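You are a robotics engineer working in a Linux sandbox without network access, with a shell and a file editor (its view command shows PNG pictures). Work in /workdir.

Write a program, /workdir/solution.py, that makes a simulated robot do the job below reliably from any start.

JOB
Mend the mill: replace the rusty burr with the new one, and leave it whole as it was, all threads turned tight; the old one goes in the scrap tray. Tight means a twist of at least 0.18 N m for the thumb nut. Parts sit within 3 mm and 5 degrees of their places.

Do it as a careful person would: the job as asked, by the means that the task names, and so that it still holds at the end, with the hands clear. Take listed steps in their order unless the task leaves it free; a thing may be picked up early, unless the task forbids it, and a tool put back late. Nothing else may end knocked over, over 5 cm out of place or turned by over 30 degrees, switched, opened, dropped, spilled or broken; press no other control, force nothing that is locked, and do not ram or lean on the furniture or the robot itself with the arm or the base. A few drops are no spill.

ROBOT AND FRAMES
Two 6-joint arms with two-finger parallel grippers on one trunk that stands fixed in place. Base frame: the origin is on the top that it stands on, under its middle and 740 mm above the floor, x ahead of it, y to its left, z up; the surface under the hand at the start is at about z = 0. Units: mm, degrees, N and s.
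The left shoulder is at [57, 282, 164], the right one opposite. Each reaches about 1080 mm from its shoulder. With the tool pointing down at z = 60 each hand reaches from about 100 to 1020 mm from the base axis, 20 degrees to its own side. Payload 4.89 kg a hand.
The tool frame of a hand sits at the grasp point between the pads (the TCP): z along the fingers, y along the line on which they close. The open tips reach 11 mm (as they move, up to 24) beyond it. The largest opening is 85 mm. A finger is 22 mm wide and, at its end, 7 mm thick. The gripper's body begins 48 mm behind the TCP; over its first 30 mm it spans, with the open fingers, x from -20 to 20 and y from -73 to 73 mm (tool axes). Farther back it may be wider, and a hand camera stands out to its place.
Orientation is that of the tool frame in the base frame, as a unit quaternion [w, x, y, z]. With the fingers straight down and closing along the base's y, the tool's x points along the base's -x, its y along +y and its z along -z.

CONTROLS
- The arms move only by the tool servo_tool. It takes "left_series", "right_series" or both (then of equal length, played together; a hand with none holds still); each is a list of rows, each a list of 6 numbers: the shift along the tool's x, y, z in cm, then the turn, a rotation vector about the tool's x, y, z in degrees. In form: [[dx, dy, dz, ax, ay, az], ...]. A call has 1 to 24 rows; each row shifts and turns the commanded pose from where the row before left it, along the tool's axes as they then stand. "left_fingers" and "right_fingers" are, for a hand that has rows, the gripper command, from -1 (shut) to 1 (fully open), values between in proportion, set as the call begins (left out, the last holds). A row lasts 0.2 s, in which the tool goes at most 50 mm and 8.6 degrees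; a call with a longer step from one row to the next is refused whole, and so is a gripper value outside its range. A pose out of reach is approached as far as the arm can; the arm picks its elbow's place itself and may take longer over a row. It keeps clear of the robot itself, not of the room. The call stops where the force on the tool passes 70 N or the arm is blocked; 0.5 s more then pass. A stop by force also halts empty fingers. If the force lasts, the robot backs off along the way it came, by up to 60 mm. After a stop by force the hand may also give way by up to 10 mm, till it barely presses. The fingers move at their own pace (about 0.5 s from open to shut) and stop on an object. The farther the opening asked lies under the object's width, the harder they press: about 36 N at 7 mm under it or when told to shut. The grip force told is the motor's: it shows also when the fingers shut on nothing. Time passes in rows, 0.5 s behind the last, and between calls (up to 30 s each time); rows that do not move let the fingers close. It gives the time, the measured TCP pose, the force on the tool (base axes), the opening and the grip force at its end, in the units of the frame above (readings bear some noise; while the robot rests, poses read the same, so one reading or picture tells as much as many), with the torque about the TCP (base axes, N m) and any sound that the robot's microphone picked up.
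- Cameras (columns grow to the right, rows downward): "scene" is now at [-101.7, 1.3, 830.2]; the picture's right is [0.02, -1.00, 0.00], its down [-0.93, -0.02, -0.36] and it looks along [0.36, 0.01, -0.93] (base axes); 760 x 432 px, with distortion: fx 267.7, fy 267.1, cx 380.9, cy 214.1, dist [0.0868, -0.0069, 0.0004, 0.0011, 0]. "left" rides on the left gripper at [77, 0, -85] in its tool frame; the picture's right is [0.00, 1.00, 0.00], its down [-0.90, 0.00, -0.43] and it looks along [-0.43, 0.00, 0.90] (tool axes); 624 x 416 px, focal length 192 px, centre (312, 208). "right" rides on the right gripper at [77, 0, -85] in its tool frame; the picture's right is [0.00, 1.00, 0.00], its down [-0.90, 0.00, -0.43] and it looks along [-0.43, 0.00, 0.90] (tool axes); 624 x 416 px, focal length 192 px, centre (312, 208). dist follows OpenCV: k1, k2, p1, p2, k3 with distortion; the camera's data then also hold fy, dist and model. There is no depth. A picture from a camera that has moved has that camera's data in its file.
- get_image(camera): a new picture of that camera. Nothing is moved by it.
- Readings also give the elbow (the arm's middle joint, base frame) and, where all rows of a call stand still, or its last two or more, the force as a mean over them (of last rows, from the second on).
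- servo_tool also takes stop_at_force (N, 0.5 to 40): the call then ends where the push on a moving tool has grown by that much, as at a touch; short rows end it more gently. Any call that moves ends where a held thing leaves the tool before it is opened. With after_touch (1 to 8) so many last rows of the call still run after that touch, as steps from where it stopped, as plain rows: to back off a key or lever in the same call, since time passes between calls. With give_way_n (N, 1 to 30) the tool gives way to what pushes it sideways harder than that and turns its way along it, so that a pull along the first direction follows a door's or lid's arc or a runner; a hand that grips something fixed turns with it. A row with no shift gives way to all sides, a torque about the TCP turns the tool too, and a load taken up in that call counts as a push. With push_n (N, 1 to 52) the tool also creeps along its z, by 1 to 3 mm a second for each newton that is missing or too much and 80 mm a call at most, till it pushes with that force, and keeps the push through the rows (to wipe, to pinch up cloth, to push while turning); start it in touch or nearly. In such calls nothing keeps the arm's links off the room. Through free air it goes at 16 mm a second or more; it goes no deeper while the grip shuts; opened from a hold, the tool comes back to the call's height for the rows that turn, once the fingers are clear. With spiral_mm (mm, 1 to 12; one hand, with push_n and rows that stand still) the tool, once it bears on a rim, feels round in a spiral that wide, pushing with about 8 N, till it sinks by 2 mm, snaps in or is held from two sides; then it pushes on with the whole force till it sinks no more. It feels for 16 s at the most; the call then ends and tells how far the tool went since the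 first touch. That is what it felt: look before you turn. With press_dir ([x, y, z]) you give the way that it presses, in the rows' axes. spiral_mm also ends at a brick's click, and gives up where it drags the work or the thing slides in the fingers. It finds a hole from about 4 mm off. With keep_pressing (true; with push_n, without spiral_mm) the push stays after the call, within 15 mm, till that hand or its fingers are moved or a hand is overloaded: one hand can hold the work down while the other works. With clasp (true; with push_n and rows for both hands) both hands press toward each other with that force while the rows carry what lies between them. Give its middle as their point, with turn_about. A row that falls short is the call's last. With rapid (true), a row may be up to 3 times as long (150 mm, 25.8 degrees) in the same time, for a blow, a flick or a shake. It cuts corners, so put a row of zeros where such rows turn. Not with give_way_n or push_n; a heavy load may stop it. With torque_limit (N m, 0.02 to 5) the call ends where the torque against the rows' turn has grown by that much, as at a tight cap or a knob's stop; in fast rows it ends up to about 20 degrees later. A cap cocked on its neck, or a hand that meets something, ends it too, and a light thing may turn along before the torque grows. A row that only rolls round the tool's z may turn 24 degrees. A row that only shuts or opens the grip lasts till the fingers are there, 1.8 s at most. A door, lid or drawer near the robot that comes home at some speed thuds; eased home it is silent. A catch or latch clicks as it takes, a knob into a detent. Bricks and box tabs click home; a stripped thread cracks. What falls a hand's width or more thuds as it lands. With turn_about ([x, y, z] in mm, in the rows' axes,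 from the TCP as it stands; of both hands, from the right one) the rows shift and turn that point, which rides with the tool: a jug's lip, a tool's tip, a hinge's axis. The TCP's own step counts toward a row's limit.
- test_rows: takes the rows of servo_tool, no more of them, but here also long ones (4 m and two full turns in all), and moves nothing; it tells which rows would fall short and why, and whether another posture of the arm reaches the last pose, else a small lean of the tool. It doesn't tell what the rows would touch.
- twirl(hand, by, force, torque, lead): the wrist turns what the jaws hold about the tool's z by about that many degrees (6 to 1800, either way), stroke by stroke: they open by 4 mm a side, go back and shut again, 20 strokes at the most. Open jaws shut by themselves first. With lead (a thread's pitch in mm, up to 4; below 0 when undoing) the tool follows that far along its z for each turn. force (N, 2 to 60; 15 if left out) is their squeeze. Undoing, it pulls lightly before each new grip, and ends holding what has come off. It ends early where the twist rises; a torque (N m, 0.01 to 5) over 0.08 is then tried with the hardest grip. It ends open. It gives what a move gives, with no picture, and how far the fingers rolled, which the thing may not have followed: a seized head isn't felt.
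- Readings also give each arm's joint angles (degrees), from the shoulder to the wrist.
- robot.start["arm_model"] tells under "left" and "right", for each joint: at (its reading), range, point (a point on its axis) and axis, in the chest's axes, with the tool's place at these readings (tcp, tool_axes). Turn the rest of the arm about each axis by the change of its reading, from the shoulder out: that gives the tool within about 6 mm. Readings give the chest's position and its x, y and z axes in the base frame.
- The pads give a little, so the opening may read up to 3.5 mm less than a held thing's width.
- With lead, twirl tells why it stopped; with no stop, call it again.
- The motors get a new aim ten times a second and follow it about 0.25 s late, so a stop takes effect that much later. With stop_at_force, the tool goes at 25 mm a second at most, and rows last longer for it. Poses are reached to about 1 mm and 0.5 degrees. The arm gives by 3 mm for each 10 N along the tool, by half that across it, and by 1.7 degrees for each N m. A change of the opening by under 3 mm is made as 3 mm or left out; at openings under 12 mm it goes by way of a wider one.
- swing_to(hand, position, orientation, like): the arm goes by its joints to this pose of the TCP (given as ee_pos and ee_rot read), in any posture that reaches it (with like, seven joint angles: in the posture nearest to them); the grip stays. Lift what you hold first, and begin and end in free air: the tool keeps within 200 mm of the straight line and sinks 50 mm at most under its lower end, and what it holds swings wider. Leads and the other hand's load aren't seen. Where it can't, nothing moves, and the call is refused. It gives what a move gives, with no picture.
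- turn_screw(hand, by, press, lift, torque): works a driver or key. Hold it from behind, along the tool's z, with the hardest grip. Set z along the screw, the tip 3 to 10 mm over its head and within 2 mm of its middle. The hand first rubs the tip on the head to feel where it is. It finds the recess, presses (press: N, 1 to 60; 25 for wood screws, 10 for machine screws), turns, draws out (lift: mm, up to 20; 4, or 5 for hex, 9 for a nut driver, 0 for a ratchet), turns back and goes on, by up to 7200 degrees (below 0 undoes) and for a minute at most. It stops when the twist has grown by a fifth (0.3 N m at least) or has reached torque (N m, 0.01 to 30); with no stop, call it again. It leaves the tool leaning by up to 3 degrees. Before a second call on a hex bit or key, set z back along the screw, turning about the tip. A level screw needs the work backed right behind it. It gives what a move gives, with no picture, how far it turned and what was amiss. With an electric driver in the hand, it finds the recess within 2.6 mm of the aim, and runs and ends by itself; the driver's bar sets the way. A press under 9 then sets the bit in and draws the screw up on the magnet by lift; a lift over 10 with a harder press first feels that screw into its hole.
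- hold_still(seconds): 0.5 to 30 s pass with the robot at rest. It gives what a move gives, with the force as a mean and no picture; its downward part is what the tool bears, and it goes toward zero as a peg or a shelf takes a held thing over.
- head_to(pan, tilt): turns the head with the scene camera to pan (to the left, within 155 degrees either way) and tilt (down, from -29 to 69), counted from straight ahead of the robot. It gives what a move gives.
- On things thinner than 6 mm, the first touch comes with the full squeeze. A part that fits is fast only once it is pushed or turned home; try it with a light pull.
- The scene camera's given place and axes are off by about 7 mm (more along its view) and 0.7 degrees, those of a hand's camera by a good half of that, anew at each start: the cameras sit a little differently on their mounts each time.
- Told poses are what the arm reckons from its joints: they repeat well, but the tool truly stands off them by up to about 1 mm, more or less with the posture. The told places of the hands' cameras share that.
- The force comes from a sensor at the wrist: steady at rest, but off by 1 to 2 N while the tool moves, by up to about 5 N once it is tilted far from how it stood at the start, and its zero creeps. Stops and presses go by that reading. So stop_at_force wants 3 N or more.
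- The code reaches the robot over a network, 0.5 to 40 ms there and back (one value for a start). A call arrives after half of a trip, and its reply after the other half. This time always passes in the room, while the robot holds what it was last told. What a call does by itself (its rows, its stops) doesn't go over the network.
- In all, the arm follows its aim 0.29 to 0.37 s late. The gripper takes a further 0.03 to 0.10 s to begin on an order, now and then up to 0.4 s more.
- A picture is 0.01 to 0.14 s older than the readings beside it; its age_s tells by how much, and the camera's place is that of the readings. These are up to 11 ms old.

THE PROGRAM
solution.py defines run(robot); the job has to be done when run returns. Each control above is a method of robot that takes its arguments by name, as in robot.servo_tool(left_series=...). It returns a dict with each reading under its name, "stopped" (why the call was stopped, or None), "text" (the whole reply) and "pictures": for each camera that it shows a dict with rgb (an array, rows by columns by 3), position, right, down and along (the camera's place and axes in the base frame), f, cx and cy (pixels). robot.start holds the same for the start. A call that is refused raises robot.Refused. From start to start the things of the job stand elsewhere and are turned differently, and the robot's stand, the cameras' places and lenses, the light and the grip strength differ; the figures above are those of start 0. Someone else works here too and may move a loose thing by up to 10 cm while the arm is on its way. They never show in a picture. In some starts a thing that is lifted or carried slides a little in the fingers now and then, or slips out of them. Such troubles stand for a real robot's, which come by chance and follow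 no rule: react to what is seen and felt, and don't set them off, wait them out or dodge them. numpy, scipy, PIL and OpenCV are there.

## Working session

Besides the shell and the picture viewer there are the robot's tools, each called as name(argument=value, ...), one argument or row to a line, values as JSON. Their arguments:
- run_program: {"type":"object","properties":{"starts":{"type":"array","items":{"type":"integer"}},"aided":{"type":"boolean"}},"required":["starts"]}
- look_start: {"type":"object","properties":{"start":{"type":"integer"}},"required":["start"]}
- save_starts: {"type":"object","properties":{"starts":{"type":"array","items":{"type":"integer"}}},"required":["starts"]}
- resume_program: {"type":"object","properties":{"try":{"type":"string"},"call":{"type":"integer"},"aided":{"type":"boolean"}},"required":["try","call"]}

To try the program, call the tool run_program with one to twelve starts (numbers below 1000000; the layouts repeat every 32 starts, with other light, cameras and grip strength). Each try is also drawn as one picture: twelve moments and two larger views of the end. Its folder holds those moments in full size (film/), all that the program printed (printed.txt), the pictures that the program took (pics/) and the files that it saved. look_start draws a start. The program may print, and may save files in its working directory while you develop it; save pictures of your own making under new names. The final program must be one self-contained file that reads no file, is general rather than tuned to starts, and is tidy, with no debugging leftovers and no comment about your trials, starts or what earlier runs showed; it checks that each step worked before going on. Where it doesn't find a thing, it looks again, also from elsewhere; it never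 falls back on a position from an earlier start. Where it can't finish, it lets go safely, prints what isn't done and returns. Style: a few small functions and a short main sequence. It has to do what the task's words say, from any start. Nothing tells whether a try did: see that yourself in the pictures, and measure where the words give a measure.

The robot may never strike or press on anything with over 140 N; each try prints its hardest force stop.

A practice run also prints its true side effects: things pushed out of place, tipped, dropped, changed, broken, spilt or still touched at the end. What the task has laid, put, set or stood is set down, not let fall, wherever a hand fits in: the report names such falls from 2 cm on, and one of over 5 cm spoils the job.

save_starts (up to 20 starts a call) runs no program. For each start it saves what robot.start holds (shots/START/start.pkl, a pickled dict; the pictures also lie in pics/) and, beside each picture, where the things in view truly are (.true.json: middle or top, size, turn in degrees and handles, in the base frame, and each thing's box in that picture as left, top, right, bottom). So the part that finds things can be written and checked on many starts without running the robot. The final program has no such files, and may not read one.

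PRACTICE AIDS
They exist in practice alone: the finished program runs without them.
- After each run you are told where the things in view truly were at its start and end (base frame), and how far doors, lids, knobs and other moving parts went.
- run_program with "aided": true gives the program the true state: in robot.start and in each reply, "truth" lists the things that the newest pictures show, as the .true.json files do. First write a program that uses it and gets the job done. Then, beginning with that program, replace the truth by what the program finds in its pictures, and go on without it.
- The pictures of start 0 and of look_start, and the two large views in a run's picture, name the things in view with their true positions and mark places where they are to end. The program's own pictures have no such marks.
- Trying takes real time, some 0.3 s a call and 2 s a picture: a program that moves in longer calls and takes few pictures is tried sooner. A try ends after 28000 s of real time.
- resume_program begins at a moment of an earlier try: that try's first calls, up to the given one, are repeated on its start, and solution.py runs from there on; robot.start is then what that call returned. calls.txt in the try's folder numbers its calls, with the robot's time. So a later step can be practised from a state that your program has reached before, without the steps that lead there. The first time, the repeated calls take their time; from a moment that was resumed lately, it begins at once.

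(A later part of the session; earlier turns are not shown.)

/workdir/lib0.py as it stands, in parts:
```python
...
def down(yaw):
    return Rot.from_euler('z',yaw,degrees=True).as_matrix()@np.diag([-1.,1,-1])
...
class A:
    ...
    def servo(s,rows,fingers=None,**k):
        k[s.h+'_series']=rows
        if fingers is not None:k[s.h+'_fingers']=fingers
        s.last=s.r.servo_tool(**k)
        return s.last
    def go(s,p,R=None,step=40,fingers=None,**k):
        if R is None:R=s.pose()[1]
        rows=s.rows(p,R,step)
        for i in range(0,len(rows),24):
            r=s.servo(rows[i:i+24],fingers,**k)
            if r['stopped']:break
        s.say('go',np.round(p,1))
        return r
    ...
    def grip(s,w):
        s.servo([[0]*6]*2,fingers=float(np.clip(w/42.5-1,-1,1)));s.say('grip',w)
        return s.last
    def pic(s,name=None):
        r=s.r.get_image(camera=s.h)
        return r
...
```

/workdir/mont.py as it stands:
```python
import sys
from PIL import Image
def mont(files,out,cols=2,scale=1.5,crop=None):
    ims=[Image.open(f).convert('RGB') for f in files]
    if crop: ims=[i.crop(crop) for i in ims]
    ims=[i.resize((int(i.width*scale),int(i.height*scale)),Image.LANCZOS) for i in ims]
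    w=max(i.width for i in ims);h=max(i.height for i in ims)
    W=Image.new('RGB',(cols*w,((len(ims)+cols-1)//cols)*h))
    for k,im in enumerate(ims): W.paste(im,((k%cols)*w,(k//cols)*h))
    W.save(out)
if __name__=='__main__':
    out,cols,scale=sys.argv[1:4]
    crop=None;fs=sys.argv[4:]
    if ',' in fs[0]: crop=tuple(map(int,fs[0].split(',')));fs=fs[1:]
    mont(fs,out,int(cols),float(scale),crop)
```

View /workdir/pics/a.png

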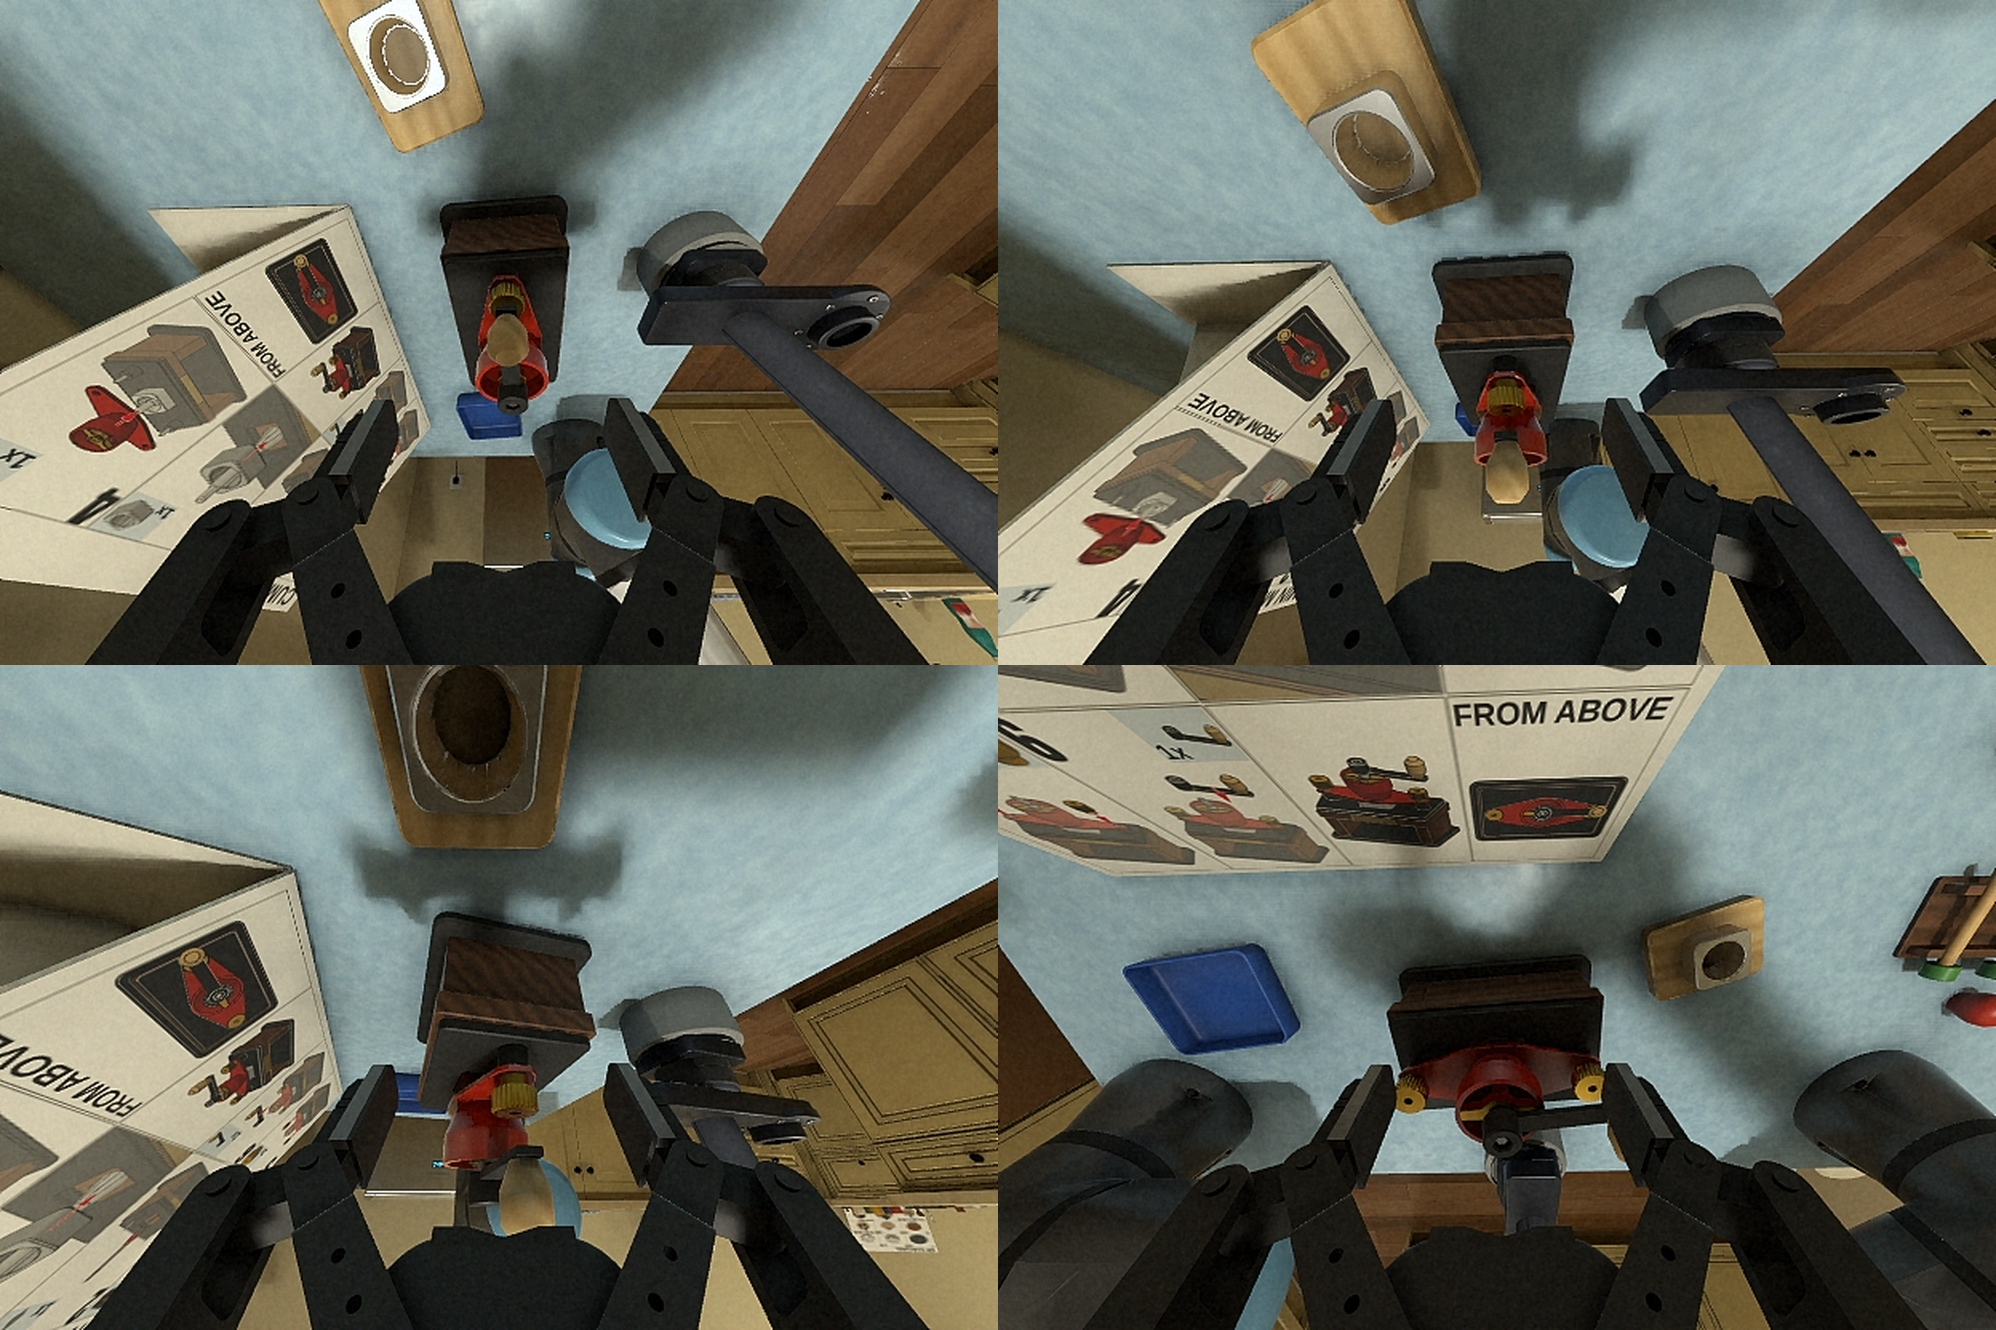

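View /workdir/pics/b.png

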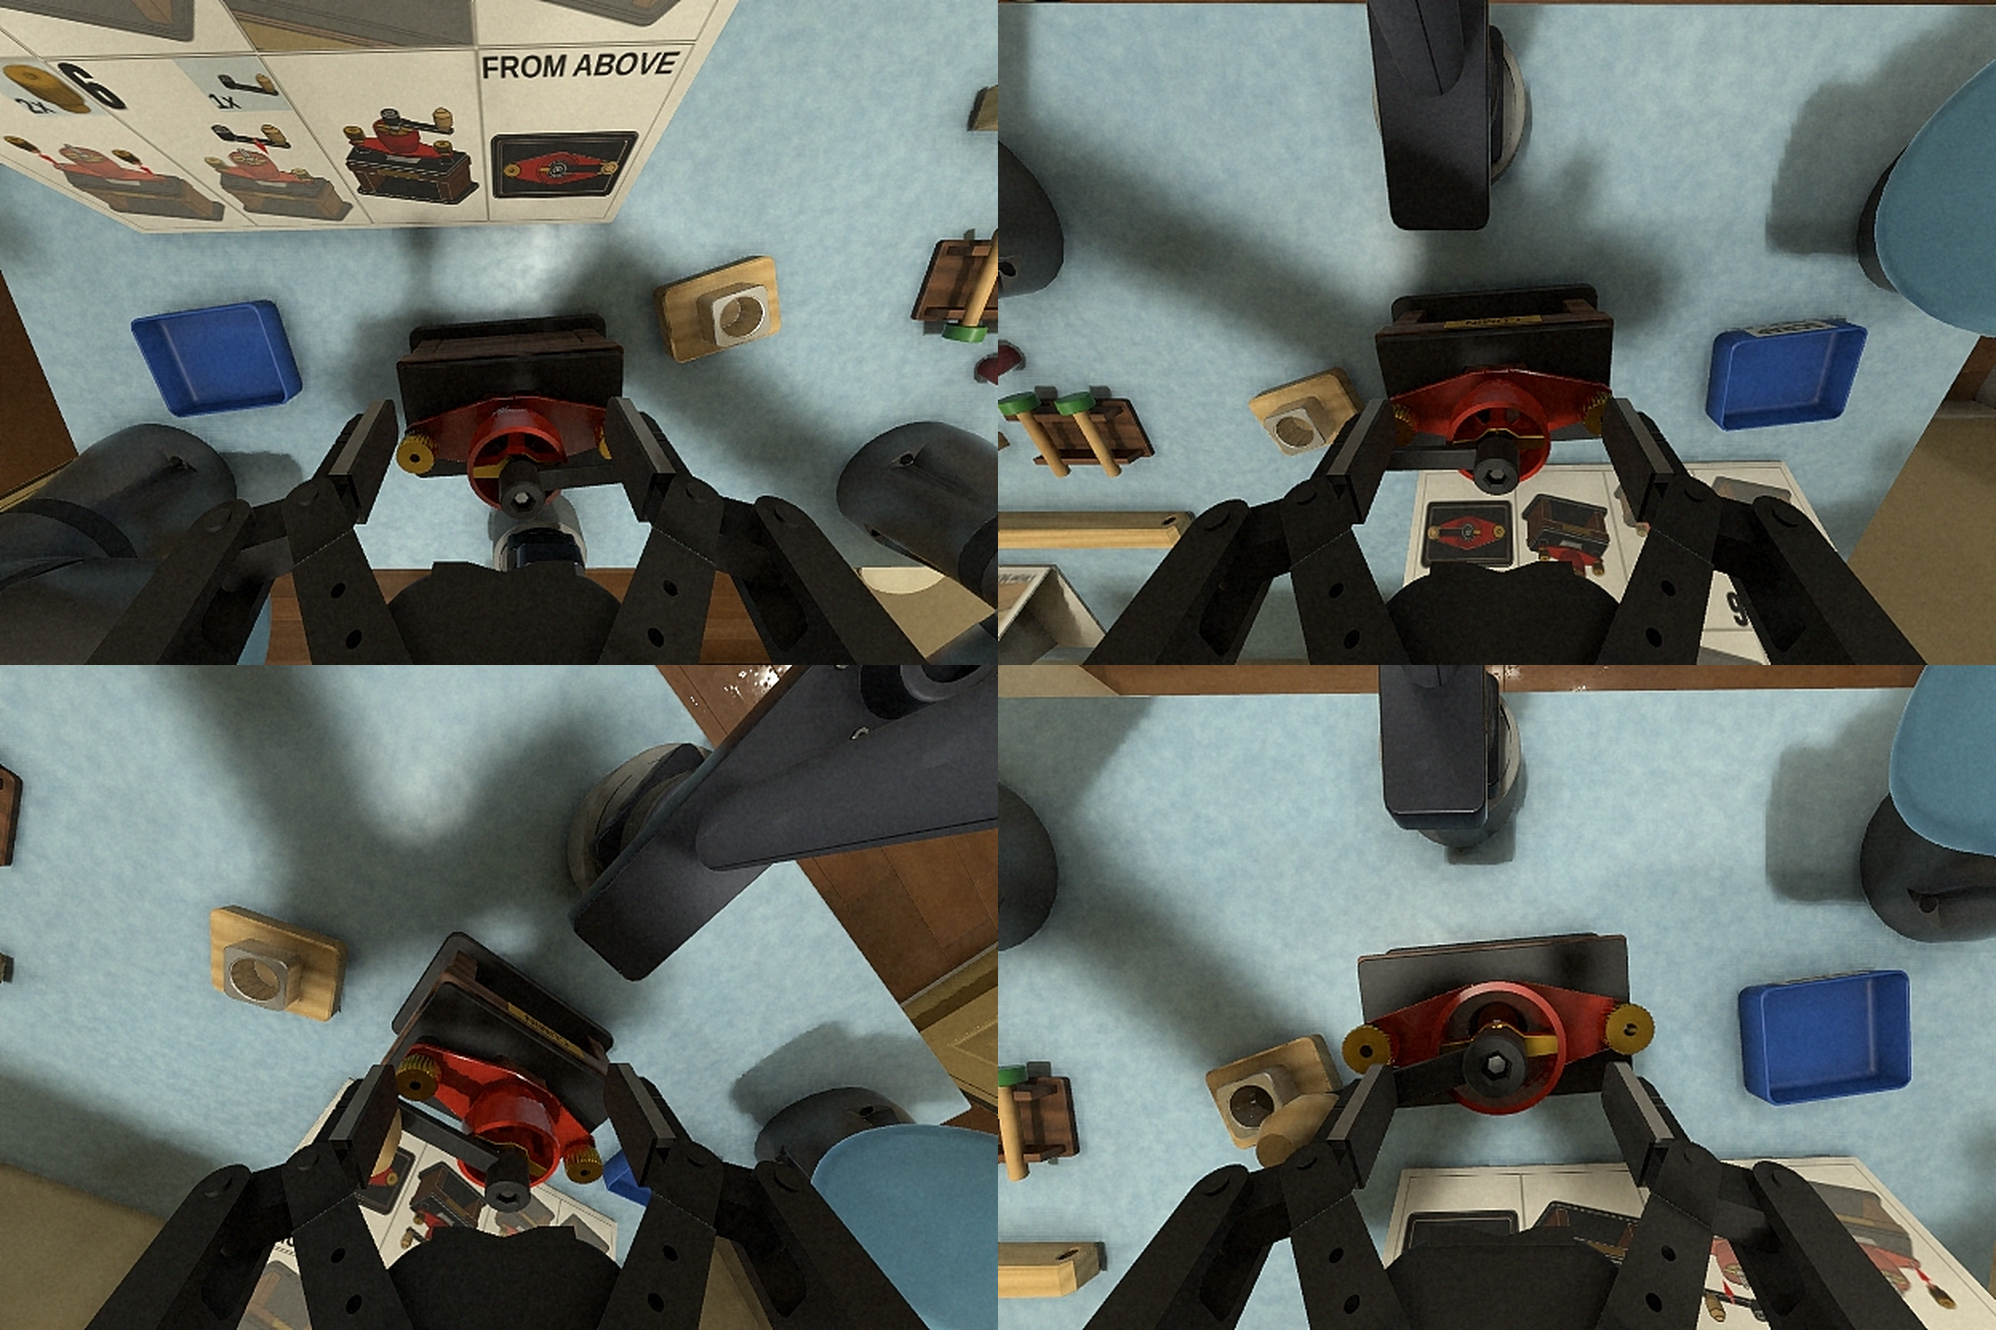

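```bash
cd /workdir; cat > e1.py <<'E'
def run(robot):
    a=A(robot,'right')
    print(robot.start['truth'])
    a.go([230,-16,430],down(0))
    a.go([190,32,250],down(94))
    for d in [[0,0,0],[0,0,0],[.02,0,0],[.02,0,0],[.02,0,0],[.02,0,0],[-.02,0,0],[-.02,0,0],[-.02,0,0],[-.02,0,0],[0,.05,0],[0,.05,0],[0,-.05,0],[0,-.05,0],[0,0,.05],[0,0,.05],[0,0,-.05],[0,0,-.05],[3,0,0],[-3,0,0],[0,3,0],[0,-3,0],[0,0,-3],[0,0,3],[0,0,0]]:
        r=a.servo([d+[0,0,0]]);print(d,r['t'],r['right_ee_pos'],r['right_ee_rot'],r['right_force'],list(r['pictures']))
    print(r['text']);print(r.keys())
    a.go([200,-150,200],down(94))
    for w in (85,60,46,34,26,10,0):
        a.grip(w);a.pic()
        r=robot.get_image(camera='scene')
    print(r['truth'])
E
cat lib0.py e1.py > solution.py
```

```text
(no output)
```

run_program(
  starts=[0],
  aided=true,
)

```text
start 0: the program ran to its end; ended at 36 s after 49 calls; force stops 0; side effects: none; picture: runs/006_start0/film.png
truly, at the start (base frame, mm): mill body middle [190.0, 32.0, 58.0], turned -86.0 degrees; new burr middle [260.0, -162.0, 31.0], turned -71.0 degrees; cone shaft middle [190.0, 31.0, 113.0], turned -86.0 degrees; red hopper middle [190.0, 32.0, 121.0], turned -86.0 degrees; mill crank middle [192.0, -7.0, 164.0], turned -86.0 degrees; thumb nut middle [185.0, 97.0, 114.0], turned -86.0 degrees; thumb nut middle [194.0, -34.0, 114.0], turned -86.0 degrees; rusty burr middle [190.0, 32.0, 89.0], turned -86.0 degrees; scrap tray top [214.0, 309.0, 4.0], turned -82.0 degrees; leaflet middle [431.0, 154.0, 133.0], turned -89.0 degrees; scrap tray middle [214.0, 309.0, 14.0], turned -82.0 degrees
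truly, at the end (base frame, mm): mill body middle [190.0, 32.0, 58.0], turned -86.0 degrees; new burr middle [260.0, -162.0, 31.0], turned -71.0 degrees; cone shaft middle [190.0, 31.0, 113.0], turned -86.0 degrees; red hopper middle [190.0, 32.0, 121.0], turned -86.0 degrees; mill crank middle [192.0, -7.0, 164.0], turned -86.0 degrees; thumb nut middle [185.0, 97.0, 114.0], turned -86.0 degrees; thumb nut middle [194.0, -34.0, 114.0], turned -86.0 degrees; rusty burr middle [190.0, 32.0, 89.0], turned -86.0 degrees; scrap tray top [214.0, 309.0, 4.0], turned -82.0 degrees; maple block middle [260.0, -162.0, 10.0], turned -71.0 degrees; hinge pin middle [282.0, -387.0, 21.0], turned -90.0 degrees; leaflet middle [431.0, 154.0, 133.0], turned -89.0 degrees; pin rest middle [285.0, -415.0, 11.0], turned -90.0 degrees; red knob middle [197.0, -460.0, 18.0], turned 90.0 degrees; scrap tray middle [214.0, 309.0, 14.0], turned -82.0 degrees; tall upright middle [225.0, -535.0, 55.0], turned -90.0 degrees
9, 103.9, 90.1, -57.7] None
      ["right joints allow a turn about the tool's z of: [230.0, -110.0]"]
grip 0 -> [200.3, -149.1, 199.9] [0.0, 0.733, -0.68, 0.0] F [0.5, 0.3, 0.2] M [-0.07, 0.07, -0.01] w 0.0 26.8 J [36.6, -29.1, 0.0, 132.9, 103.9, 90.1, -57.7] None
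      ["right joints allow a turn about the tool's z of: [230.0, -110.0]"]
[{'name': 'mill body', 'centre': [190.0, 32.0, 58.0], 'size': [190.0, 120.0, 115.0], 'yaw': -86.0, 'tilt': 0, 'foot_top_z': [0.0, 115.0]}, {'name': 'new burr', 'centre': [260.0, -162.0, 31.0], 'size': [46.0, 46.0, 22.0], 'yaw': -71.0, 'tilt': 0, 'foot_top_z': [20.0, 42.0]}, {'name': 'cone shaft', 'centre': [190.0, 31.0, 113.0], 'size': [26.0, 26.0, 99.0], 'yaw': -86.0, 'tilt': 1, 'foot_top_z': [63.0, 162.0]}, {'name': 'red hopper', 'centre': [190.0, 32.0, 121.0], 'size': [156.0, 60.0, 42.0], 'yaw': -86.0, 'tilt': 0, 'foot_top_z': [100.0, 142.0]}, {'name': 'mill crank', 'centre': [192.0, -7.0, 164.0], 'size': [99.0, 24.0, 36.0], 'yaw': -86.0, 'tilt': 3, 'foot_top_z': [143.0, 184.0]}, {'name': 'thumb nut', 'centre': [185.0, 97.0, 114.0], 'size': [26.0, 26.0, 20.0], 'yaw': -86.0, 'tilt': 0, 'foot_top_z': [104.0, 124.0]}, {'name': 'thumb nut', 'centre': [194.0, -34.0, 114.0], 'size': [26.0, 26.0, 20.0], 'yaw': -86.0, 'tilt': 0, 'foot_top_z': [104.0, 124.0]}, {'name': 'rusty burr', 'centre': [190.0, 32.0, 89.0], 'size': [46.0, 46.0, 22.0], 'yaw': -86.0, 'tilt': 0, 'foot_top_z': [78.0, 100.0]}, {'name': 'scrap tray', 'top': [214.0, 309.0, 4.0], 'size': [114.0, 94.0], 'yaw': -82.0}, {'name': 'maple block', 'centre': [260.0, -162.0, 10.0], 'size': [100.0, 75.0, 20.0], 'yaw': -71.0, 'tilt': 0, 'foot_top_z': [0.0, 20.0]}, {'name': 'hinge pin', 'centre': [282.0, -387.0, 21.0], 'size': [22.0, 22.0, 99.0], 'yaw': -90.0, 'tilt': 90, 'foot_top_z': [10.0, 32.0]}, {'name': 'leaflet', 'centre': [431.0, 154.0, 133.0], 'size': [420.0, 193.0, 265.0], 'yaw': -89.0, 'tilt': 0, 'foot_top_z': [0.0, 265.0]}, {'name': 'pin rest', 'centre': [285.0, -415.0, 11.0], 'size': [110.0, 75.0, 22.0], 'yaw': -90.0, 'tilt': 0, 'foot_top_z':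 [0.0, 22.0]}, {'name': 'red knob', 'centre': [197.0, -460.0, 18.0], 'size': [34.0, 34.0, 36.0], 'yaw': 90.0, 'tilt': 0, 'foot_top_z': [0.0, 36.0]}, {'name': 'scrap tray', 'centre': [214.0, 309.0, 14.0], 'size': [120.0, 100.0, 28.0], 'yaw': -82.0, 'tilt': 0, 'foot_top_z': [0.0, 28.0]}, {'name': 'tall upright', 'centre': [225.0, -535.0, 55.0], 'size': [30.0, 20.0, 110.0], 'yaw': -90.0, 'tilt': 0, 'foot_top_z': [0.0, 110.0]}]
```

```bash
cd /workdir; sed -n 2,75p runs/006_start0/printed.txt | cut -c1-190; P=runs/006_start0/pics;  F=($(ls $P/*right.png)); python3 mont.py pics/a.png 3 1.0 ${F[@]:1:6}
```

```text
go [230 -16 430] -> [229.9, -16.0, 429.8] [0.002, 0.0, 1.0, 0.0] F [0.4, 0.3, 0.3] M [-0.05, 0.08, 0.0] w 85.3 0.1 J [49.5, -8.8, 0.0, 85.9, 77.2, 90.2, 49.5] None
      ["right joints allow a turn about the tool's z of: [120.0, -220.0]"]
go [190  32 250] -> [189.6, 32.5, 249.8] [0.004, 0.731, -0.682, -0.001] F [0.1, -0.1, -0.1] M [0.0, 0.01, 0.0] w 85.3 0.1 J [57.4, -3.7, 0.0, 107.8, 103.7, 89.8, -36.6] None
      ["right joints allow a turn about the tool's z of: [210.0, -130.0]"]
[0, 0, 0] 5.3 [189.3, 32.1, 250.1] [0.004, 0.73, -0.683, -0.001] [0.0, 0.2, 0.0] []
[0, 0, 0] 6.1 [189.3, 32.1, 250.1] [0.004, 0.73, -0.683, -0.001] [0.1, 0.2, 0.1] []
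[0.02, 0, 0] 7.0 [189.3, 32.1, 250.0] [0.004, 0.73, -0.683, -0.001] [-0.1, 0.3, 0.1] []
[0.02, 0, 0] 7.8 [189.3, 32.1, 250.1] [0.004, 0.73, -0.683, -0.001] [0.0, 0.1, 0.1] []
[0.02, 0, 0] 8.6 [189.3, 32.1, 250.1] [0.004, 0.73, -0.683, -0.001] [0.0, 0.2, 0.1] []
[0.02, 0, 0] 9.4 [189.3, 31.1, 250.3] [0.003, 0.73, -0.683, -0.002] [-0.3, 0.2, 0.9] []
[-0.02, 0, 0] 10.2 [189.3, 31.1, 250.2] [0.004, 0.73, -0.683, -0.001] [-0.1, 0.3, 0.9] []
[-0.02, 0, 0] 11.1 [189.3, 32.4, 249.9] [0.004, 0.73, -0.683, -0.001] [0.1, -0.1, 0.7] []
[-0.02, 0, 0] 11.9 [189.4, 32.4, 250.0] [0.004, 0.73, -0.683, -0.001] [-0.1, 0.1, 0.7] []
[-0.02, 0, 0] 12.7 [189.3, 32.4, 250.0] [0.004, 0.73, -0.683, -0.001] [-0.1, 0.1, 0.7] []
[0, 0.05, 0] 13.5 [189.4, 32.4, 250.0] [0.004, 0.73, -0.683, -0.001] [-0.2, 0.2, 0.6] []
[0, 0.05, 0] 14.3 [188.3, 32.0, 250.1] [0.004, 0.73, -0.683, -0.001] [0.4, -0.1, 0.3] []
[0, -0.05, 0] 15.2 [188.4, 32.0, 250.1] [0.004, 0.73, -0.683, -0.001] [0.3, -0.1, 0.2] []
[0, -0.05, 0] 16.0 [189.4, 32.2, 250.0] [0.004, 0.73, -0.683, -0.001] [0.1, 0.0, 0.4] []
[0, 0, 0.05] 16.8 [189.3, 32.2, 250.0] [0.004, 0.73, -0.683, -0.001] [0.0, 0.1, 0.5] []
[0, 0, 0.05] 17.6 [189.4, 32.3, 248.9] [0.004, 0.73, -0.683, -0.001] [0.1, 0.1, 0.5] []
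[0, 0, -0.05] 18.4 [189.4, 32.2, 249.0] [0.004, 0.73, -0.683, -0.001] [0.0, 0.1, 0.4] []
[0, 0, -0.05] 19.3 [189.3, 32.1, 250.0] [0.004, 0.73, -0.683, -0.001] [-0.2, -0.4, 0.1] []
[3, 0, 0] 20.1 [191.5, 2.0, 250.3] [0.003, 0.73, -0.683, -0.002] [-0.3, 0.3, 0.0] []
[-3, 0, 0] 21.0 [189.8, 32.0, 249.8] [0.002, 0.73, -0.683, -0.002] [0.2, -0.4, 0.4] []
[0, 3, 0] 21.8 [160.0, 30.3, 249.6] [0.001, 0.73, -0.683, -0.002] [0.1, 0.2, 0.5] []
[0, -3, 0] 22.6 [189.6, 31.7, 249.9] [0.002, 0.73, -0.683, -0.003] [0.0, -0.7, -0.1] []
[0, 0, -3] 23.5 [189.3, 31.6, 280.5] [0.001, 0.73, -0.683, -0.003] [-0.1, -0.2, -0.1] []
[0, 0, 3] 24.3 [189.4, 31.7, 249.8] [0.002, 0.73, -0.683, -0.002] [-0.1, -0.5, 0.3] []
[0, 0, 0] 25.1 [189.5, 31.8, 250.2] [0.001, 0.73, -0.683, -0.003] [-0.1, -0.1, 0.5] []
t: 25.1
left_ee_pos: [385.1, 277.7, 370.7]
left_ee_rot: [0.0, 0.0, 1.0, 0.0]
left_force: [0.5, 0.1, -0.5]
left_mean force: [0.42, 0.02, -0.37]
left_moment: [-0.02, 0.06, 0.0]
left_width: 85.3
left_grip_force: 0.0
left_joint angles: [1.4, -22.1, 0.0, 104.0, 81.9, 90.0, 1.4]
left_elbow: [-100.0, 417.3, 557.9]
right_ee_pos: [189.5, 31.8, 250.2]
right_ee_rot: [0.001, 0.73, -0.683, -0.003]
right_force: [-0.1, -0.1, 0.5]
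right_mean force: [-0.1, -0.26, 0.55]
right_moment: [-0.02, -0.01, 0.01]
right_width: 85.3
right_grip_force: 0.0
right_joint angles: [57.3, -4.0, 0.0, 108.1, 104.0, 89.7, -36.5]
right_elbow: [38.0, -441.2, 588.0]
right joints allow a turn about the tool's z of: [210.0, -130.0]
chest position: [-0.1, 0.1, 164.1]
chest axes: [[1.0, 0.0, 0.0], [0.0, 1.0, 0.0], [0.0, 0.0, 1.0]]
head pan, tilt: [1.3, 69.1]
dict_keys(['stopped', 'text', 't', 'left_ee_pos', 'left_ee_rot', 'left_force', 'left_mean force', 'left_moment', 'left_width', 'left_grip_force', 'left_joint angles', 'left_elbow', 'right_ee
go [ 200 -150  200] -> [200.1, -149.3, 200.0] [-0.001, 0.733, -0.68, -0.001] F [0.6, 0.4, 0.0] M [-0.09, 0.08, -0.01] w 85.3 0.1 J [36.4, -29.3, 0.0, 133.0, 103.9, 89.8, -58.0] None
      ["right joints allow a turn about the tool's z of: [230.0, -110.0]"]
grip 85 -> [200.3, -149.1, 200.1] [-0.001, 0.733, -0.68, 0.001] F [0.5, 0.3, 0.0] M [-0.06, 0.08, 0.0] w 85.3 0.1 J [36.6, -29.1, 0.0, 132.9, 103.8, 90.1, -57.7] None
      ["right joints allow a turn about the tool's z of: [230.0, -110.0]"]
grip 60 -> [200.3, -149.1, 200.1] [-0.001, 0.733, -0.68, 0.001] F [0.6, 0.1, -0.1] M [-0.04, 0.08, -0.01] w 60.3 0.0 J [36.6, -29.1, 0.0, 132.9, 103.8, 90.1, -57.7] None
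      ["right joints allow a turn about the tool's z of: [230.0, -110.0]"]
grip 46 -> [200.3, -149.1, 200.0] [-0.001, 0.733, -0.68, 0.001] F [0.5, 0.4, 0.1] M [-0.09, 0.08, -0.02] w 46.3 0.1 J [36.6, -29.1, 0.0, 132.9, 103.8, 90.1, -57.7] None
      ["right joints allow a turn about the tool's z of: [230.0, -110.0]"]
grip 34 -> [200.3, -149.1, 200.0] [0.0, 0.733, -0.68, 0.0] F [0.6, 0.5, 0.1] M [-0.08, 0.09, -0.01] w 34.4 0.0 J [36.6, -29.1, 0.0, 132.9, 103.8, 90.1, -57.7] None
      ["right joints allow a turn about the tool's z of: [230.0, -110.0]"]
grip 26 -> [200.3, -149.1, 200.0] [-0.001, 0.733, -0.68, 0.001] F [0.7, 0.3, 0.1] M [-0.06, 0.1, -0.01] w 26.5 0.0 J [36.6, -29.1, 0.0, 132.9, 103.9, 90.1, -57.7] None
      ["right joints allow a turn about the tool's z of: [230.0, -110.0]"]
grip 10 -> [200.3, -149.1, 199.9] [0.0, 0.733, -0.68, 0.0] F [0.3, 0.4, 0.0] M [-0.08, 0.04, -0.02] w 10.4 0.0 J [36.6, -29.1, 0.0, 132.9, 103.9, 90.1, -57.7] None
      ["right joints allow a turn about the tool's z of: [230.0, -110.0]"]
grip 0 -> [200.3, -149.1, 199.9] [0.0, 0.733, -0.68, 0.0] F [0.5, 0.3, 0.2] M [-0.07, 0.07, -0.01] w 0.0 26.8 J [36.6, -29.1, 0.0, 132.9, 103.9, 90.1, -57.7] None
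      ["right joints allow a turn about the tool's z of: [230.0, -110.0]"]
[{'name': 'mill body', 'centre': [190.0, 32.0, 58.0], 'size': [190.0, 120.0, 115.0], 'yaw': -86.0, 'tilt': 0, 'foot_top_z': [0.0, 115.0]}, {'name': 'new burr', 'centre': [260.0, -162.0, 31.0
```

View /workdir/pics/a.png

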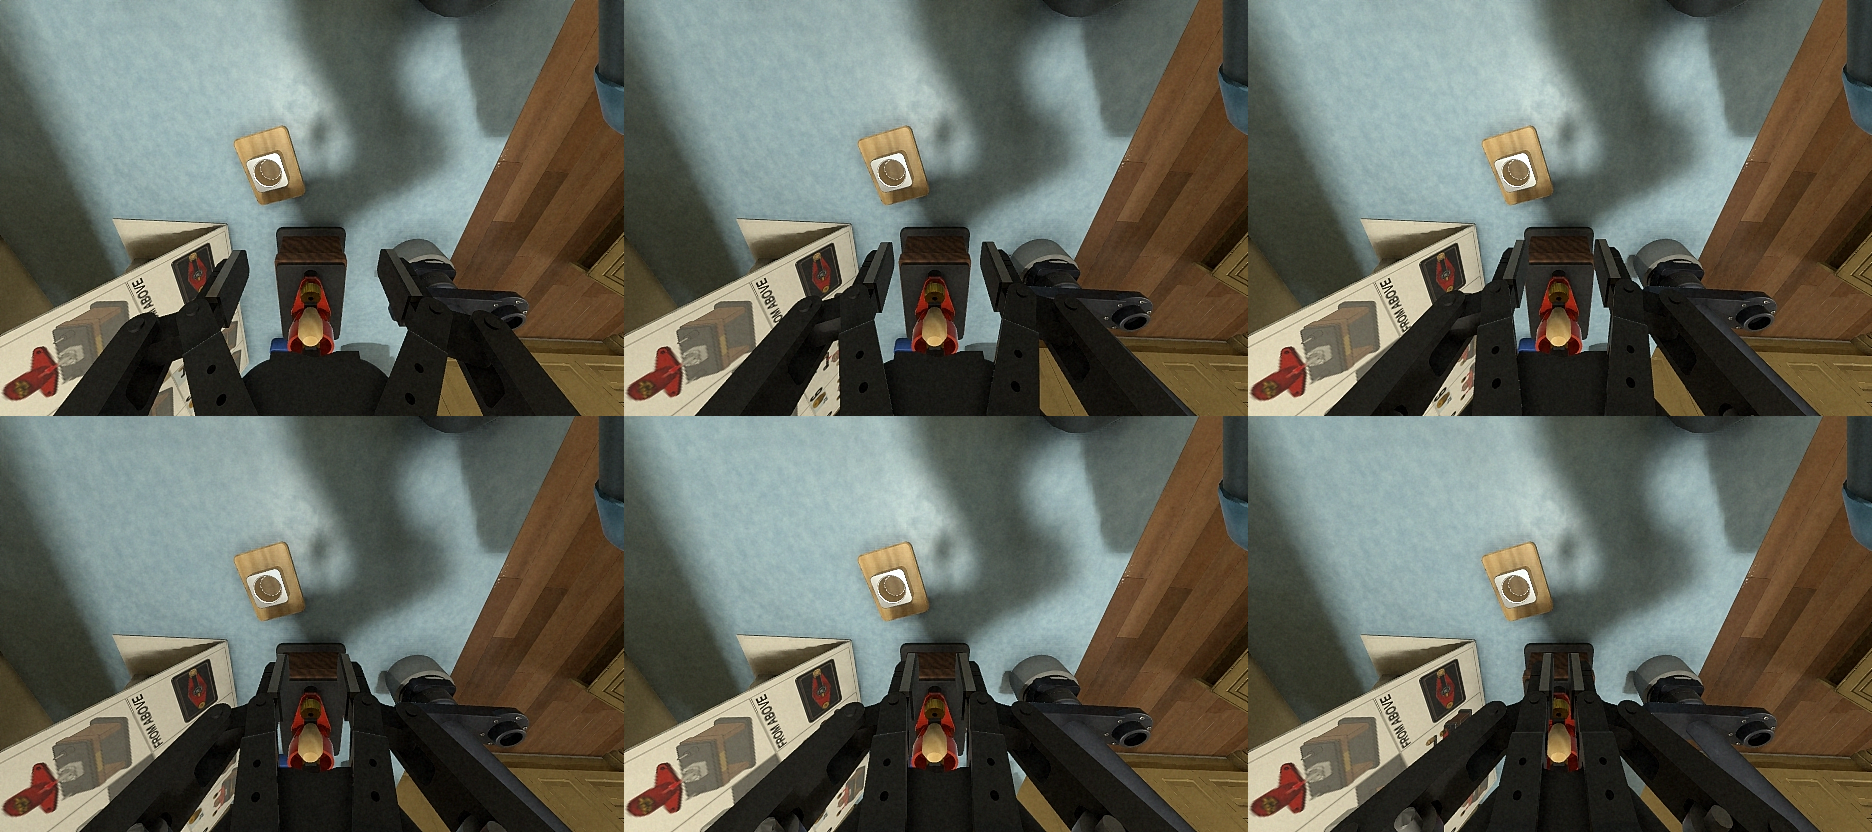

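```bash
cd /workdir; cat > lib0.py <<'E'
import numpy as np, cv2, pickle
from scipy.spatial.transform import Rotation as Rot
def down(yaw):
    return Rot.from_euler('z',yaw,degrees=True).as_matrix()@np.diag([-1.,1,-1])
def tool(yaw,pitch=0,roll=0):
    return down(yaw)@Rot.from_euler('y',pitch,degrees=True).as_matrix()@Rot.from_euler('x',roll,degrees=True).as_matrix()
def ext(w): return 11+np.sqrt(57.15**2-(w/2-4.93)**2)-43.05
class A:
    def __init__(s,robot,h):
        s.r=robot;s.h=h;s.last=robot.start;s.cmd=s.pose()
    def pose(s):
        q=s.last[s.h+'_ee_rot']
        return np.array(s.last[s.h+'_ee_pos'],float),Rot.from_quat([q[1],q[2],q[3],q[0]]).as_matrix()
    def yaw(s):
        R=s.pose()[1];return np.degrees(np.arctan2(-R[1,0],-R[0,0]))
    def rows(s,p,R,step=40,ang=8):
        p0,R0=s.cmd
        p=np.array(p,float)
        rv=Rot.from_matrix(R0.T@R).as_rotvec()
        n=max(1,int(np.ceil(max(np.linalg.norm(p-p0)/step,np.degrees(np.linalg.norm(rv))/ang))))
        out=[]
        for i in range(n):
            Ri=R0@Rot.from_rotvec(rv*i/n).as_matrix()
            out.append([float(x) for x in list(Ri.T@(p-p0)/n/10)+list(np.degrees(rv)/n)])
        return out
    def servo(s,rows,fingers=None,**k):
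        k[s.h+'_series']=rows
        if fingers is not None:k[s.h+'_fingers']=fingers
        s.last=s.r.servo_tool(**k)
        p,R=s.cmd
        for r in rows:
            p=p+R@np.array(r[:3])*10;R=R@Rot.from_rotvec(np.radians(r[3:])).as_matrix()
        s.cmd=(p,R)
        if s.last['stopped'] or 'push_n' in k or 'give_way_n' in k: s.cmd=s.pose()
        return s.last
    def go(s,p,R=None,step=40,fingers=None,**k):
        if R is None:R=s.cmd[1]
        rows=s.rows(p,R,step)
        for i in range(0,len(rows),24):
            r=s.servo(rows[i:i+24],fingers,**k)
            if r['stopped']:break
        s.say('go',np.round(p,1))
        return r
    def z(s,z,**k):
        return s.go([*s.cmd[0][:2],z],**k)
    def say(s,*a):
        r=s.last;h=s.h
        print(r['t'],*a,'->',r[h+'_ee_pos'],'yaw %.1f'%s.yaw(),'F',r[h+'_force'],'M',r[h+'_moment'],'w',r[h+'_width'],r[h+'_grip_force'])
        ex=[l for l in r['text'].split('\n') if not l.startswith(('t:','left_','right_','chest','head pan','right joints','left joints'))]
        if ex:print('     ',ex)
    def grip(s,w):
        s.servo([[0]*6]*2,fingers=float(np.clip(w/42.5-1,-1,1)));s.say('grip',w)
        return s.last
    def twirl(s,**k):
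        s.last=s.r.twirl(hand=s.h,**k);s.cmd=s.pose();s.say('twirl',k);return s.last
    def pic(s,*names):
        r=s.r.get_image(camera=s.h)
        for t in r.get('truth',[]):
            if any(n in t['name'] for n in names) and 'centre' in t: print('        T',t['name'],t['centre'],t['yaw'],t['tilt'],t['foot_top_z'])
        return r
    def camat(s,c,R):
        return np.array(c,float)-R@np.array([77,0,-85.])
E
cat > e1.py <<'E'
def run(robot):
    a=A(robot,'right')
    C=np.array([189.7,31.6]);psi=-86;u=np.array([np.cos(np.radians(psi)),np.sin(np.radians(psi))]);th=psi+180
    a.go([230,-16,430],down(0))
    a.go([130,-180,250],down(th))
    for w in (85,60,46,26):
        a.grip(w);a.z(ext(w)+8);a.z(ext(w)-6,step=2,stop_at_force=4);print('ext',ext(w));a.z(50)
    a.z(240);a.go([*C,240],down(th));a.grip(40);a.pic()
    a.z(173,step=20);a.pic('crank','shaft');a.grip(0);a.pic('crank','shaft','body')
    a.z(180,step=3);a.pic('crank','shaft');a.z(215,step=8);a.pic('crank','shaft')
    a.go([110,-110,215]);a.z(40);a.pic('crank');a.z(15,step=2,stop_at_force=4);a.grip(40);a.pic('crank');a.z(240);a.pic('crank')
    a.go([*C,240]);a.pic('shaft');a.go([*C,190]);a.pic('shaft')
    N=C+66*u
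    a.go([*N,190]);a.grip(36);a.pic();a.z(136,step=10,stop_at_force=8);a.pic('nut')
    a.twirl(by=-360,lead=-1.0,force=30);a.pic('nut','body')
E
cat lib0.py e1.py > solution.py
```

```text
(no output)
```

run_program(
  starts=[0],
  aided=true,
)

```text
start 0: the program ran to its end; ended at 91 s after 49 calls; force stops 0; side effects: none; picture: runs/007_start0/film.png
truly, at the start (base frame, mm): mill body middle [190.0, 32.0, 58.0], turned -86.0 degrees; new burr middle [260.0, -162.0, 31.0], turned -71.0 degrees; cone shaft middle [190.0, 31.0, 113.0], turned -86.0 degrees; red hopper middle [190.0, 32.0, 121.0], turned -86.0 degrees; mill crank middle [192.0, -7.0, 164.0], turned -86.0 degrees; thumb nut middle [185.0, 97.0, 114.0], turned -86.0 degrees; thumb nut middle [194.0, -34.0, 114.0], turned -86.0 degrees; rusty burr middle [190.0, 32.0, 89.0], turned -86.0 degrees; scrap tray top [214.0, 309.0, 4.0], turned -82.0 degrees; leaflet middle [431.0, 154.0, 133.0], turned -89.0 degrees; scrap tray middle [214.0, 309.0, 14.0], turned -82.0 degrees
truly, at the end (base frame, mm): mill body middle [179.0, 32.0, 58.0], turned -92.0 degrees; new burr middle [260.0, -162.0, 31.0], turned -71.0 degrees; cone shaft middle [179.0, 32.0, 113.0], turned -87.0 degrees; red hopper middle [179.0, 32.0, 121.0], turned -92.0 degrees; mill crank middle [181.0, -7.0, 163.0], turned -87.0 degrees; thumb nut middle [181.0, 98.0, 114.0], turned -92.0 degrees; thumb nut middle [176.0, -34.0, 114.0], turned -92.0 degrees; rusty burr middle [179.0, 32.0, 89.0], turned -93.0 degrees; scrap tray top [214.0, 309.0, 4.0], turned -82.0 degrees; maple block middle [260.0, -162.0, 10.0], turned -71.0 degrees; leaflet middle [431.0, 154.0, 133.0], turned -89.0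 degrees; scrap tray middle [214.0, 309.0, 14.0], turned -82.0 degrees; hinge pin middle [282.0, -387.0, 21.0], turned -90.0 degrees; pin rest middle [285.0, -415.0, 11.0], turned -90.0 degrees; hinge pin middle [282.0, -443.0, 21.0], turned -90.0 degrees
ank [192.0, -7.0, 164.0] -86.0 3 [143.0, 184.0]
34.1 go [189.7  31.6 180. ] -> [189.7, 31.6, 201.8] yaw 94.1 F [0.2, -0.1, 0.0] M [0.0, 0.03, -0.01] w 0.0 25.9
        T cone shaft [190.0, 31.0, 113.0] -86.0 1 [63.0, 162.0]
        T mill crank [192.0, -7.0, 164.0] -86.0 3 [143.0, 184.0]
35.8 go [189.7  31.6 215. ] -> [189.8, 31.7, 236.3] yaw 94.1 F [0.3, -0.3, -0.7] M [0.02, 0.05, -0.01] w 0.0 26.3
        T cone shaft [190.0, 31.0, 113.0] -86.0 1 [63.0, 162.0]
        T mill crank [192.0, -7.0, 164.0] -86.0 3 [143.0, 184.0]
37.5 go [ 110 -110  215] -> [109.8, -109.9, 236.3] yaw 94.1 F [-0.4, 0.3, 0.1] M [-0.05, -0.03, -0.02] w 0.0 26.1
39.1 go [ 110. -110.   40.] -> [109.6, -110.0, 61.6] yaw 94.1 F [0.1, 0.0, 0.9] M [-0.03, -0.01, -0.01] w 0.0 26.4
        T mill crank [192.0, -7.0, 164.0] -86.0 3 [143.0, 184.0]
42.4 go [ 110. -110.   15.] -> [110.0, -109.7, 36.9] yaw 94.1 F [0.3, -0.3, 1.0] M [0.02, 0.03, -0.03] w 0.0 26.6
43.6 grip 40 -> [110.0, -109.6, 36.9] yaw 94.1 F [0.1, -0.2, 0.8] M [0.0, 0.01, -0.03] w 40.0 0.0
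        T mill crank [192.0, -7.0, 164.0] -86.0 3 [143.0, 184.0]
45.5 go [ 110. -110.  240.] -> [110.0, -110.4, 261.7] yaw 94.1 F [0.3, 0.2, 0.1] M [-0.07, 0.04, -0.02] w 40.0 0.0
        T mill crank [192.0, -7.0, 164.0] -86.0 3 [143.0, 184.0]
47.1 go [189.7  31.6 240. ] -> [190.0, 32.4, 261.9] yaw 94.1 F [0.2, -0.4, 0.2] M [0.05, 0.03, 0.0] w 40.0 0.1
        T cone shaft [190.0, 31.0, 113.0] -86.0 1 [63.0, 162.0]
48.2 go [189.7  31.6 190. ] -> [190.0, 31.2, 211.9] yaw 94.1 F [1.0, -0.3, 0.0] M [0.01, 0.14, 0.0] w 40.0 0.0
        T cone shaft [190.0, 31.0, 113.0] -86.0 1 [63.0, 162.0]
49.2 go [194.3 -34.2 190. ] -> [194.9, -33.9, 212.0] yaw 94.0 F [0.4, 0.4, 0.4] M [-0.04, 0.07, -0.01] w 40.0 0.0
50.3 grip 36 -> [194.9, -33.9, 211.9] yaw 94.0 F [0.2, 0.3, 0.5] M [-0.03, 0.05, -0.01] w 36.0 0.1
53.1 go [194.3 -34.2 136. ] -> [194.9, -34.2, 157.8] yaw 94.0 F [0.4, -0.2, 1.1] M [0.02, 0.05, 0.01] w 36.0 0.0
        T thumb nut [185.0, 97.0, 114.0] -86.0 0 [104.0, 124.0]
        T thumb nut [194.0, -34.0, 114.0] -86.0 0 [104.0, 124.0]
90.7 twirl {'by': -360, 'lead': -1.0, 'force': 30} -> [219.4, -32.9, 163.5] yaw 136.6 F [0.0, -0.2, 0.8] M [0.01, -0.02, 0.02] w 0.0 29.0
      ['fingers rolled: -128.0', 'strokes: 4', 'stopped: the grip shut on nothing']
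        T mill body [179.0, 32.0, 58.0] -92.0 0 [0.0, 115.0]
        T thumb nut [181.0, 98.0, 114.0] -92.0 0 [104.0, 124.0]
        T thumb nut [176.0, -34.0, 114.0] -92.0 0 [104.0, 124.0]
```

```bash
cd /workdir; sed -n 1,32p runs/007_start0/printed.txt | cut -c1-260
```

```text
1.5 go [230 -16 430] -> [229.5, -16.4, 429.5] yaw -0.0 F [0.2, 0.4, 0.1] M [-0.05, 0.04, -0.01] w 85.3 0.1
4.5 go [ 130 -180  250] -> [129.8, -180.4, 249.8] yaw 94.2 F [0.7, 0.0, 0.4] M [-0.02, 0.09, 0.0] w 85.3 0.1
5.5 grip 85 -> [129.8, -180.3, 250.0] yaw 94.1 F [0.7, 0.1, 0.2] M [-0.03, 0.09, 0.0] w 85.3 0.0
7.4 go [ 130. -180.   19.] -> [130.3, -180.0, 27.3] yaw 94.1 F [0.4, -0.2, 0.9] M [0.01, 0.05, 0.02] w 85.3 0.1
      ["right hand out of reach, approached as far as the arm can: row 6 (row 6: the arm would meet the robot's body; short by 8.0 mm and 0.0 degrees)"]
9.6 go [ 130. -180.    5.] -> [130.3, -180.0, 27.3] yaw 94.1 F [0.3, -0.2, 0.9] M [0.03, 0.03, 0.01] w 85.3 0.1
ext 11.015271391226598
10.6 go [ 130. -180.   50.] -> [130.0, -179.9, 72.2] yaw 94.0 F [0.0, -0.1, -0.4] M [0.0, 0.0, -0.02] w 85.3 0.0
11.8 grip 60 -> [130.0, -179.9, 72.1] yaw 94.0 F [0.1, -0.2, -0.7] M [0.01, 0.02, 0.0] w 60.3 0.1
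12.7 go [ 130.  -180.    27.3] -> [130.3, -179.8, 49.2] yaw 94.0 F [0.1, 0.2, 0.3] M [-0.05, 0.02, 0.0] w 60.3 0.1
14.7 go [ 130.  -180.    13.3] -> [130.6, -179.7, 34.9] yaw 94.0 F [0.2, 0.0, 0.3] M [-0.02, 0.0, 0.0] w 60.3 0.1
ext 19.307741383359144
15.5 go [ 130. -180.   50.] -> [129.9, -180.2, 71.6] yaw 94.0 F [0.0, -0.1, -0.1] M [0.0, -0.02, -0.02] w 60.3 0.0
16.7 grip 46 -> [130.0, -180.1, 71.5] yaw 94.1 F [0.3, -0.2, -0.1] M [0.03, 0.02, -0.01] w 46.3 0.1
17.5 go [ 130.  -180.    30.2] -> [130.2, -180.6, 52.4] yaw 94.0 F [-0.7, -0.3, 0.5] M [0.02, -0.09, 0.01] w 46.3 0.1
19.6 go [ 130.  -180.    16.2] -> [130.3, -180.1, 38.2] yaw 94.0 F [-0.2, 0.0, 0.5] M [-0.01, -0.02, -0.01] w 46.3 0.1
ext 22.168056033022808
20.4 go [ 130. -180.   50.] -> [130.4, -180.0, 72.2] yaw 94.0 F [-0.2, -0.1, -0.3] M [0.02, -0.05, -0.03] w 46.3 0.1
21.6 grip 26 -> [130.4, -180.0, 72.2] yaw 94.1 F [-0.4, -0.3, -0.2] M [0.02, -0.07, -0.03] w 26.5 0.0
22.4 go [ 130.  -180.    32.5] -> [130.3, -180.0, 54.8] yaw 94.1 F [0.5, 0.6, 0.9] M [-0.1, 0.05, 0.0] w 26.5 0.0
24.4 go [ 130.  -180.    18.5] -> [130.1, -180.0, 40.5] yaw 94.0 F [-0.2, -0.1, 0.7] M [-0.01, -0.02, 0.03] w 26.5 0.0
ext 24.52735942936893
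25.3 go [ 130. -180.   50.] -> [130.1, -180.1, 71.5] yaw 94.0 F [0.0, 0.2, -0.4] M [-0.03, -0.01, -0.02] w 26.5 0.1
26.9 go [ 130. -180.  240.] -> [129.8, -180.1, 262.4] yaw 94.0 F [0.2, 0.3, -0.6] M [-0.08, 0.03, 0.0] w 26.5 0.1
28.7 go [189.7  31.6 240. ] -> [189.6, 32.1, 261.9] yaw 94.1 F [0.6, -0.1, 0.1] M [-0.01, 0.09, -0.02] w 26.5 0.0
30.1 grip 40 -> [189.6, 31.8, 261.9] yaw 94.1 F [0.3, -0.2, 0.2] M [0.0, 0.06, -0.01] w 40.5 0.0
31.6 go [189.7  31.6 173. ] -> [189.8, 31.7, 194.7] yaw 94.1 F [0.5, -0.2, 0.8] M [0.01, 0.06, 0.0] w 40.5 0.0
        T cone shaft [190.0, 31.0, 113.0] -86.0 1 [63.0, 162.0]
        T mill crank [192.0, -7.0, 164.0] -86.0 3 [143.0, 184.0]
32.9 grip 0 -> [189.8, 31.7, 194.7] yaw 94.1 F [0.4, -0.3, 1.0] M [0.02, 0.06, 0.0] w 0.0 25.8
        T mill body [190.0, 32.0, 58.0] -86.0 0 [0.0, 115.0]
        T cone shaft [190.0, 31.0, 113.0] -86.0 1 [63.0, 162.0]
```

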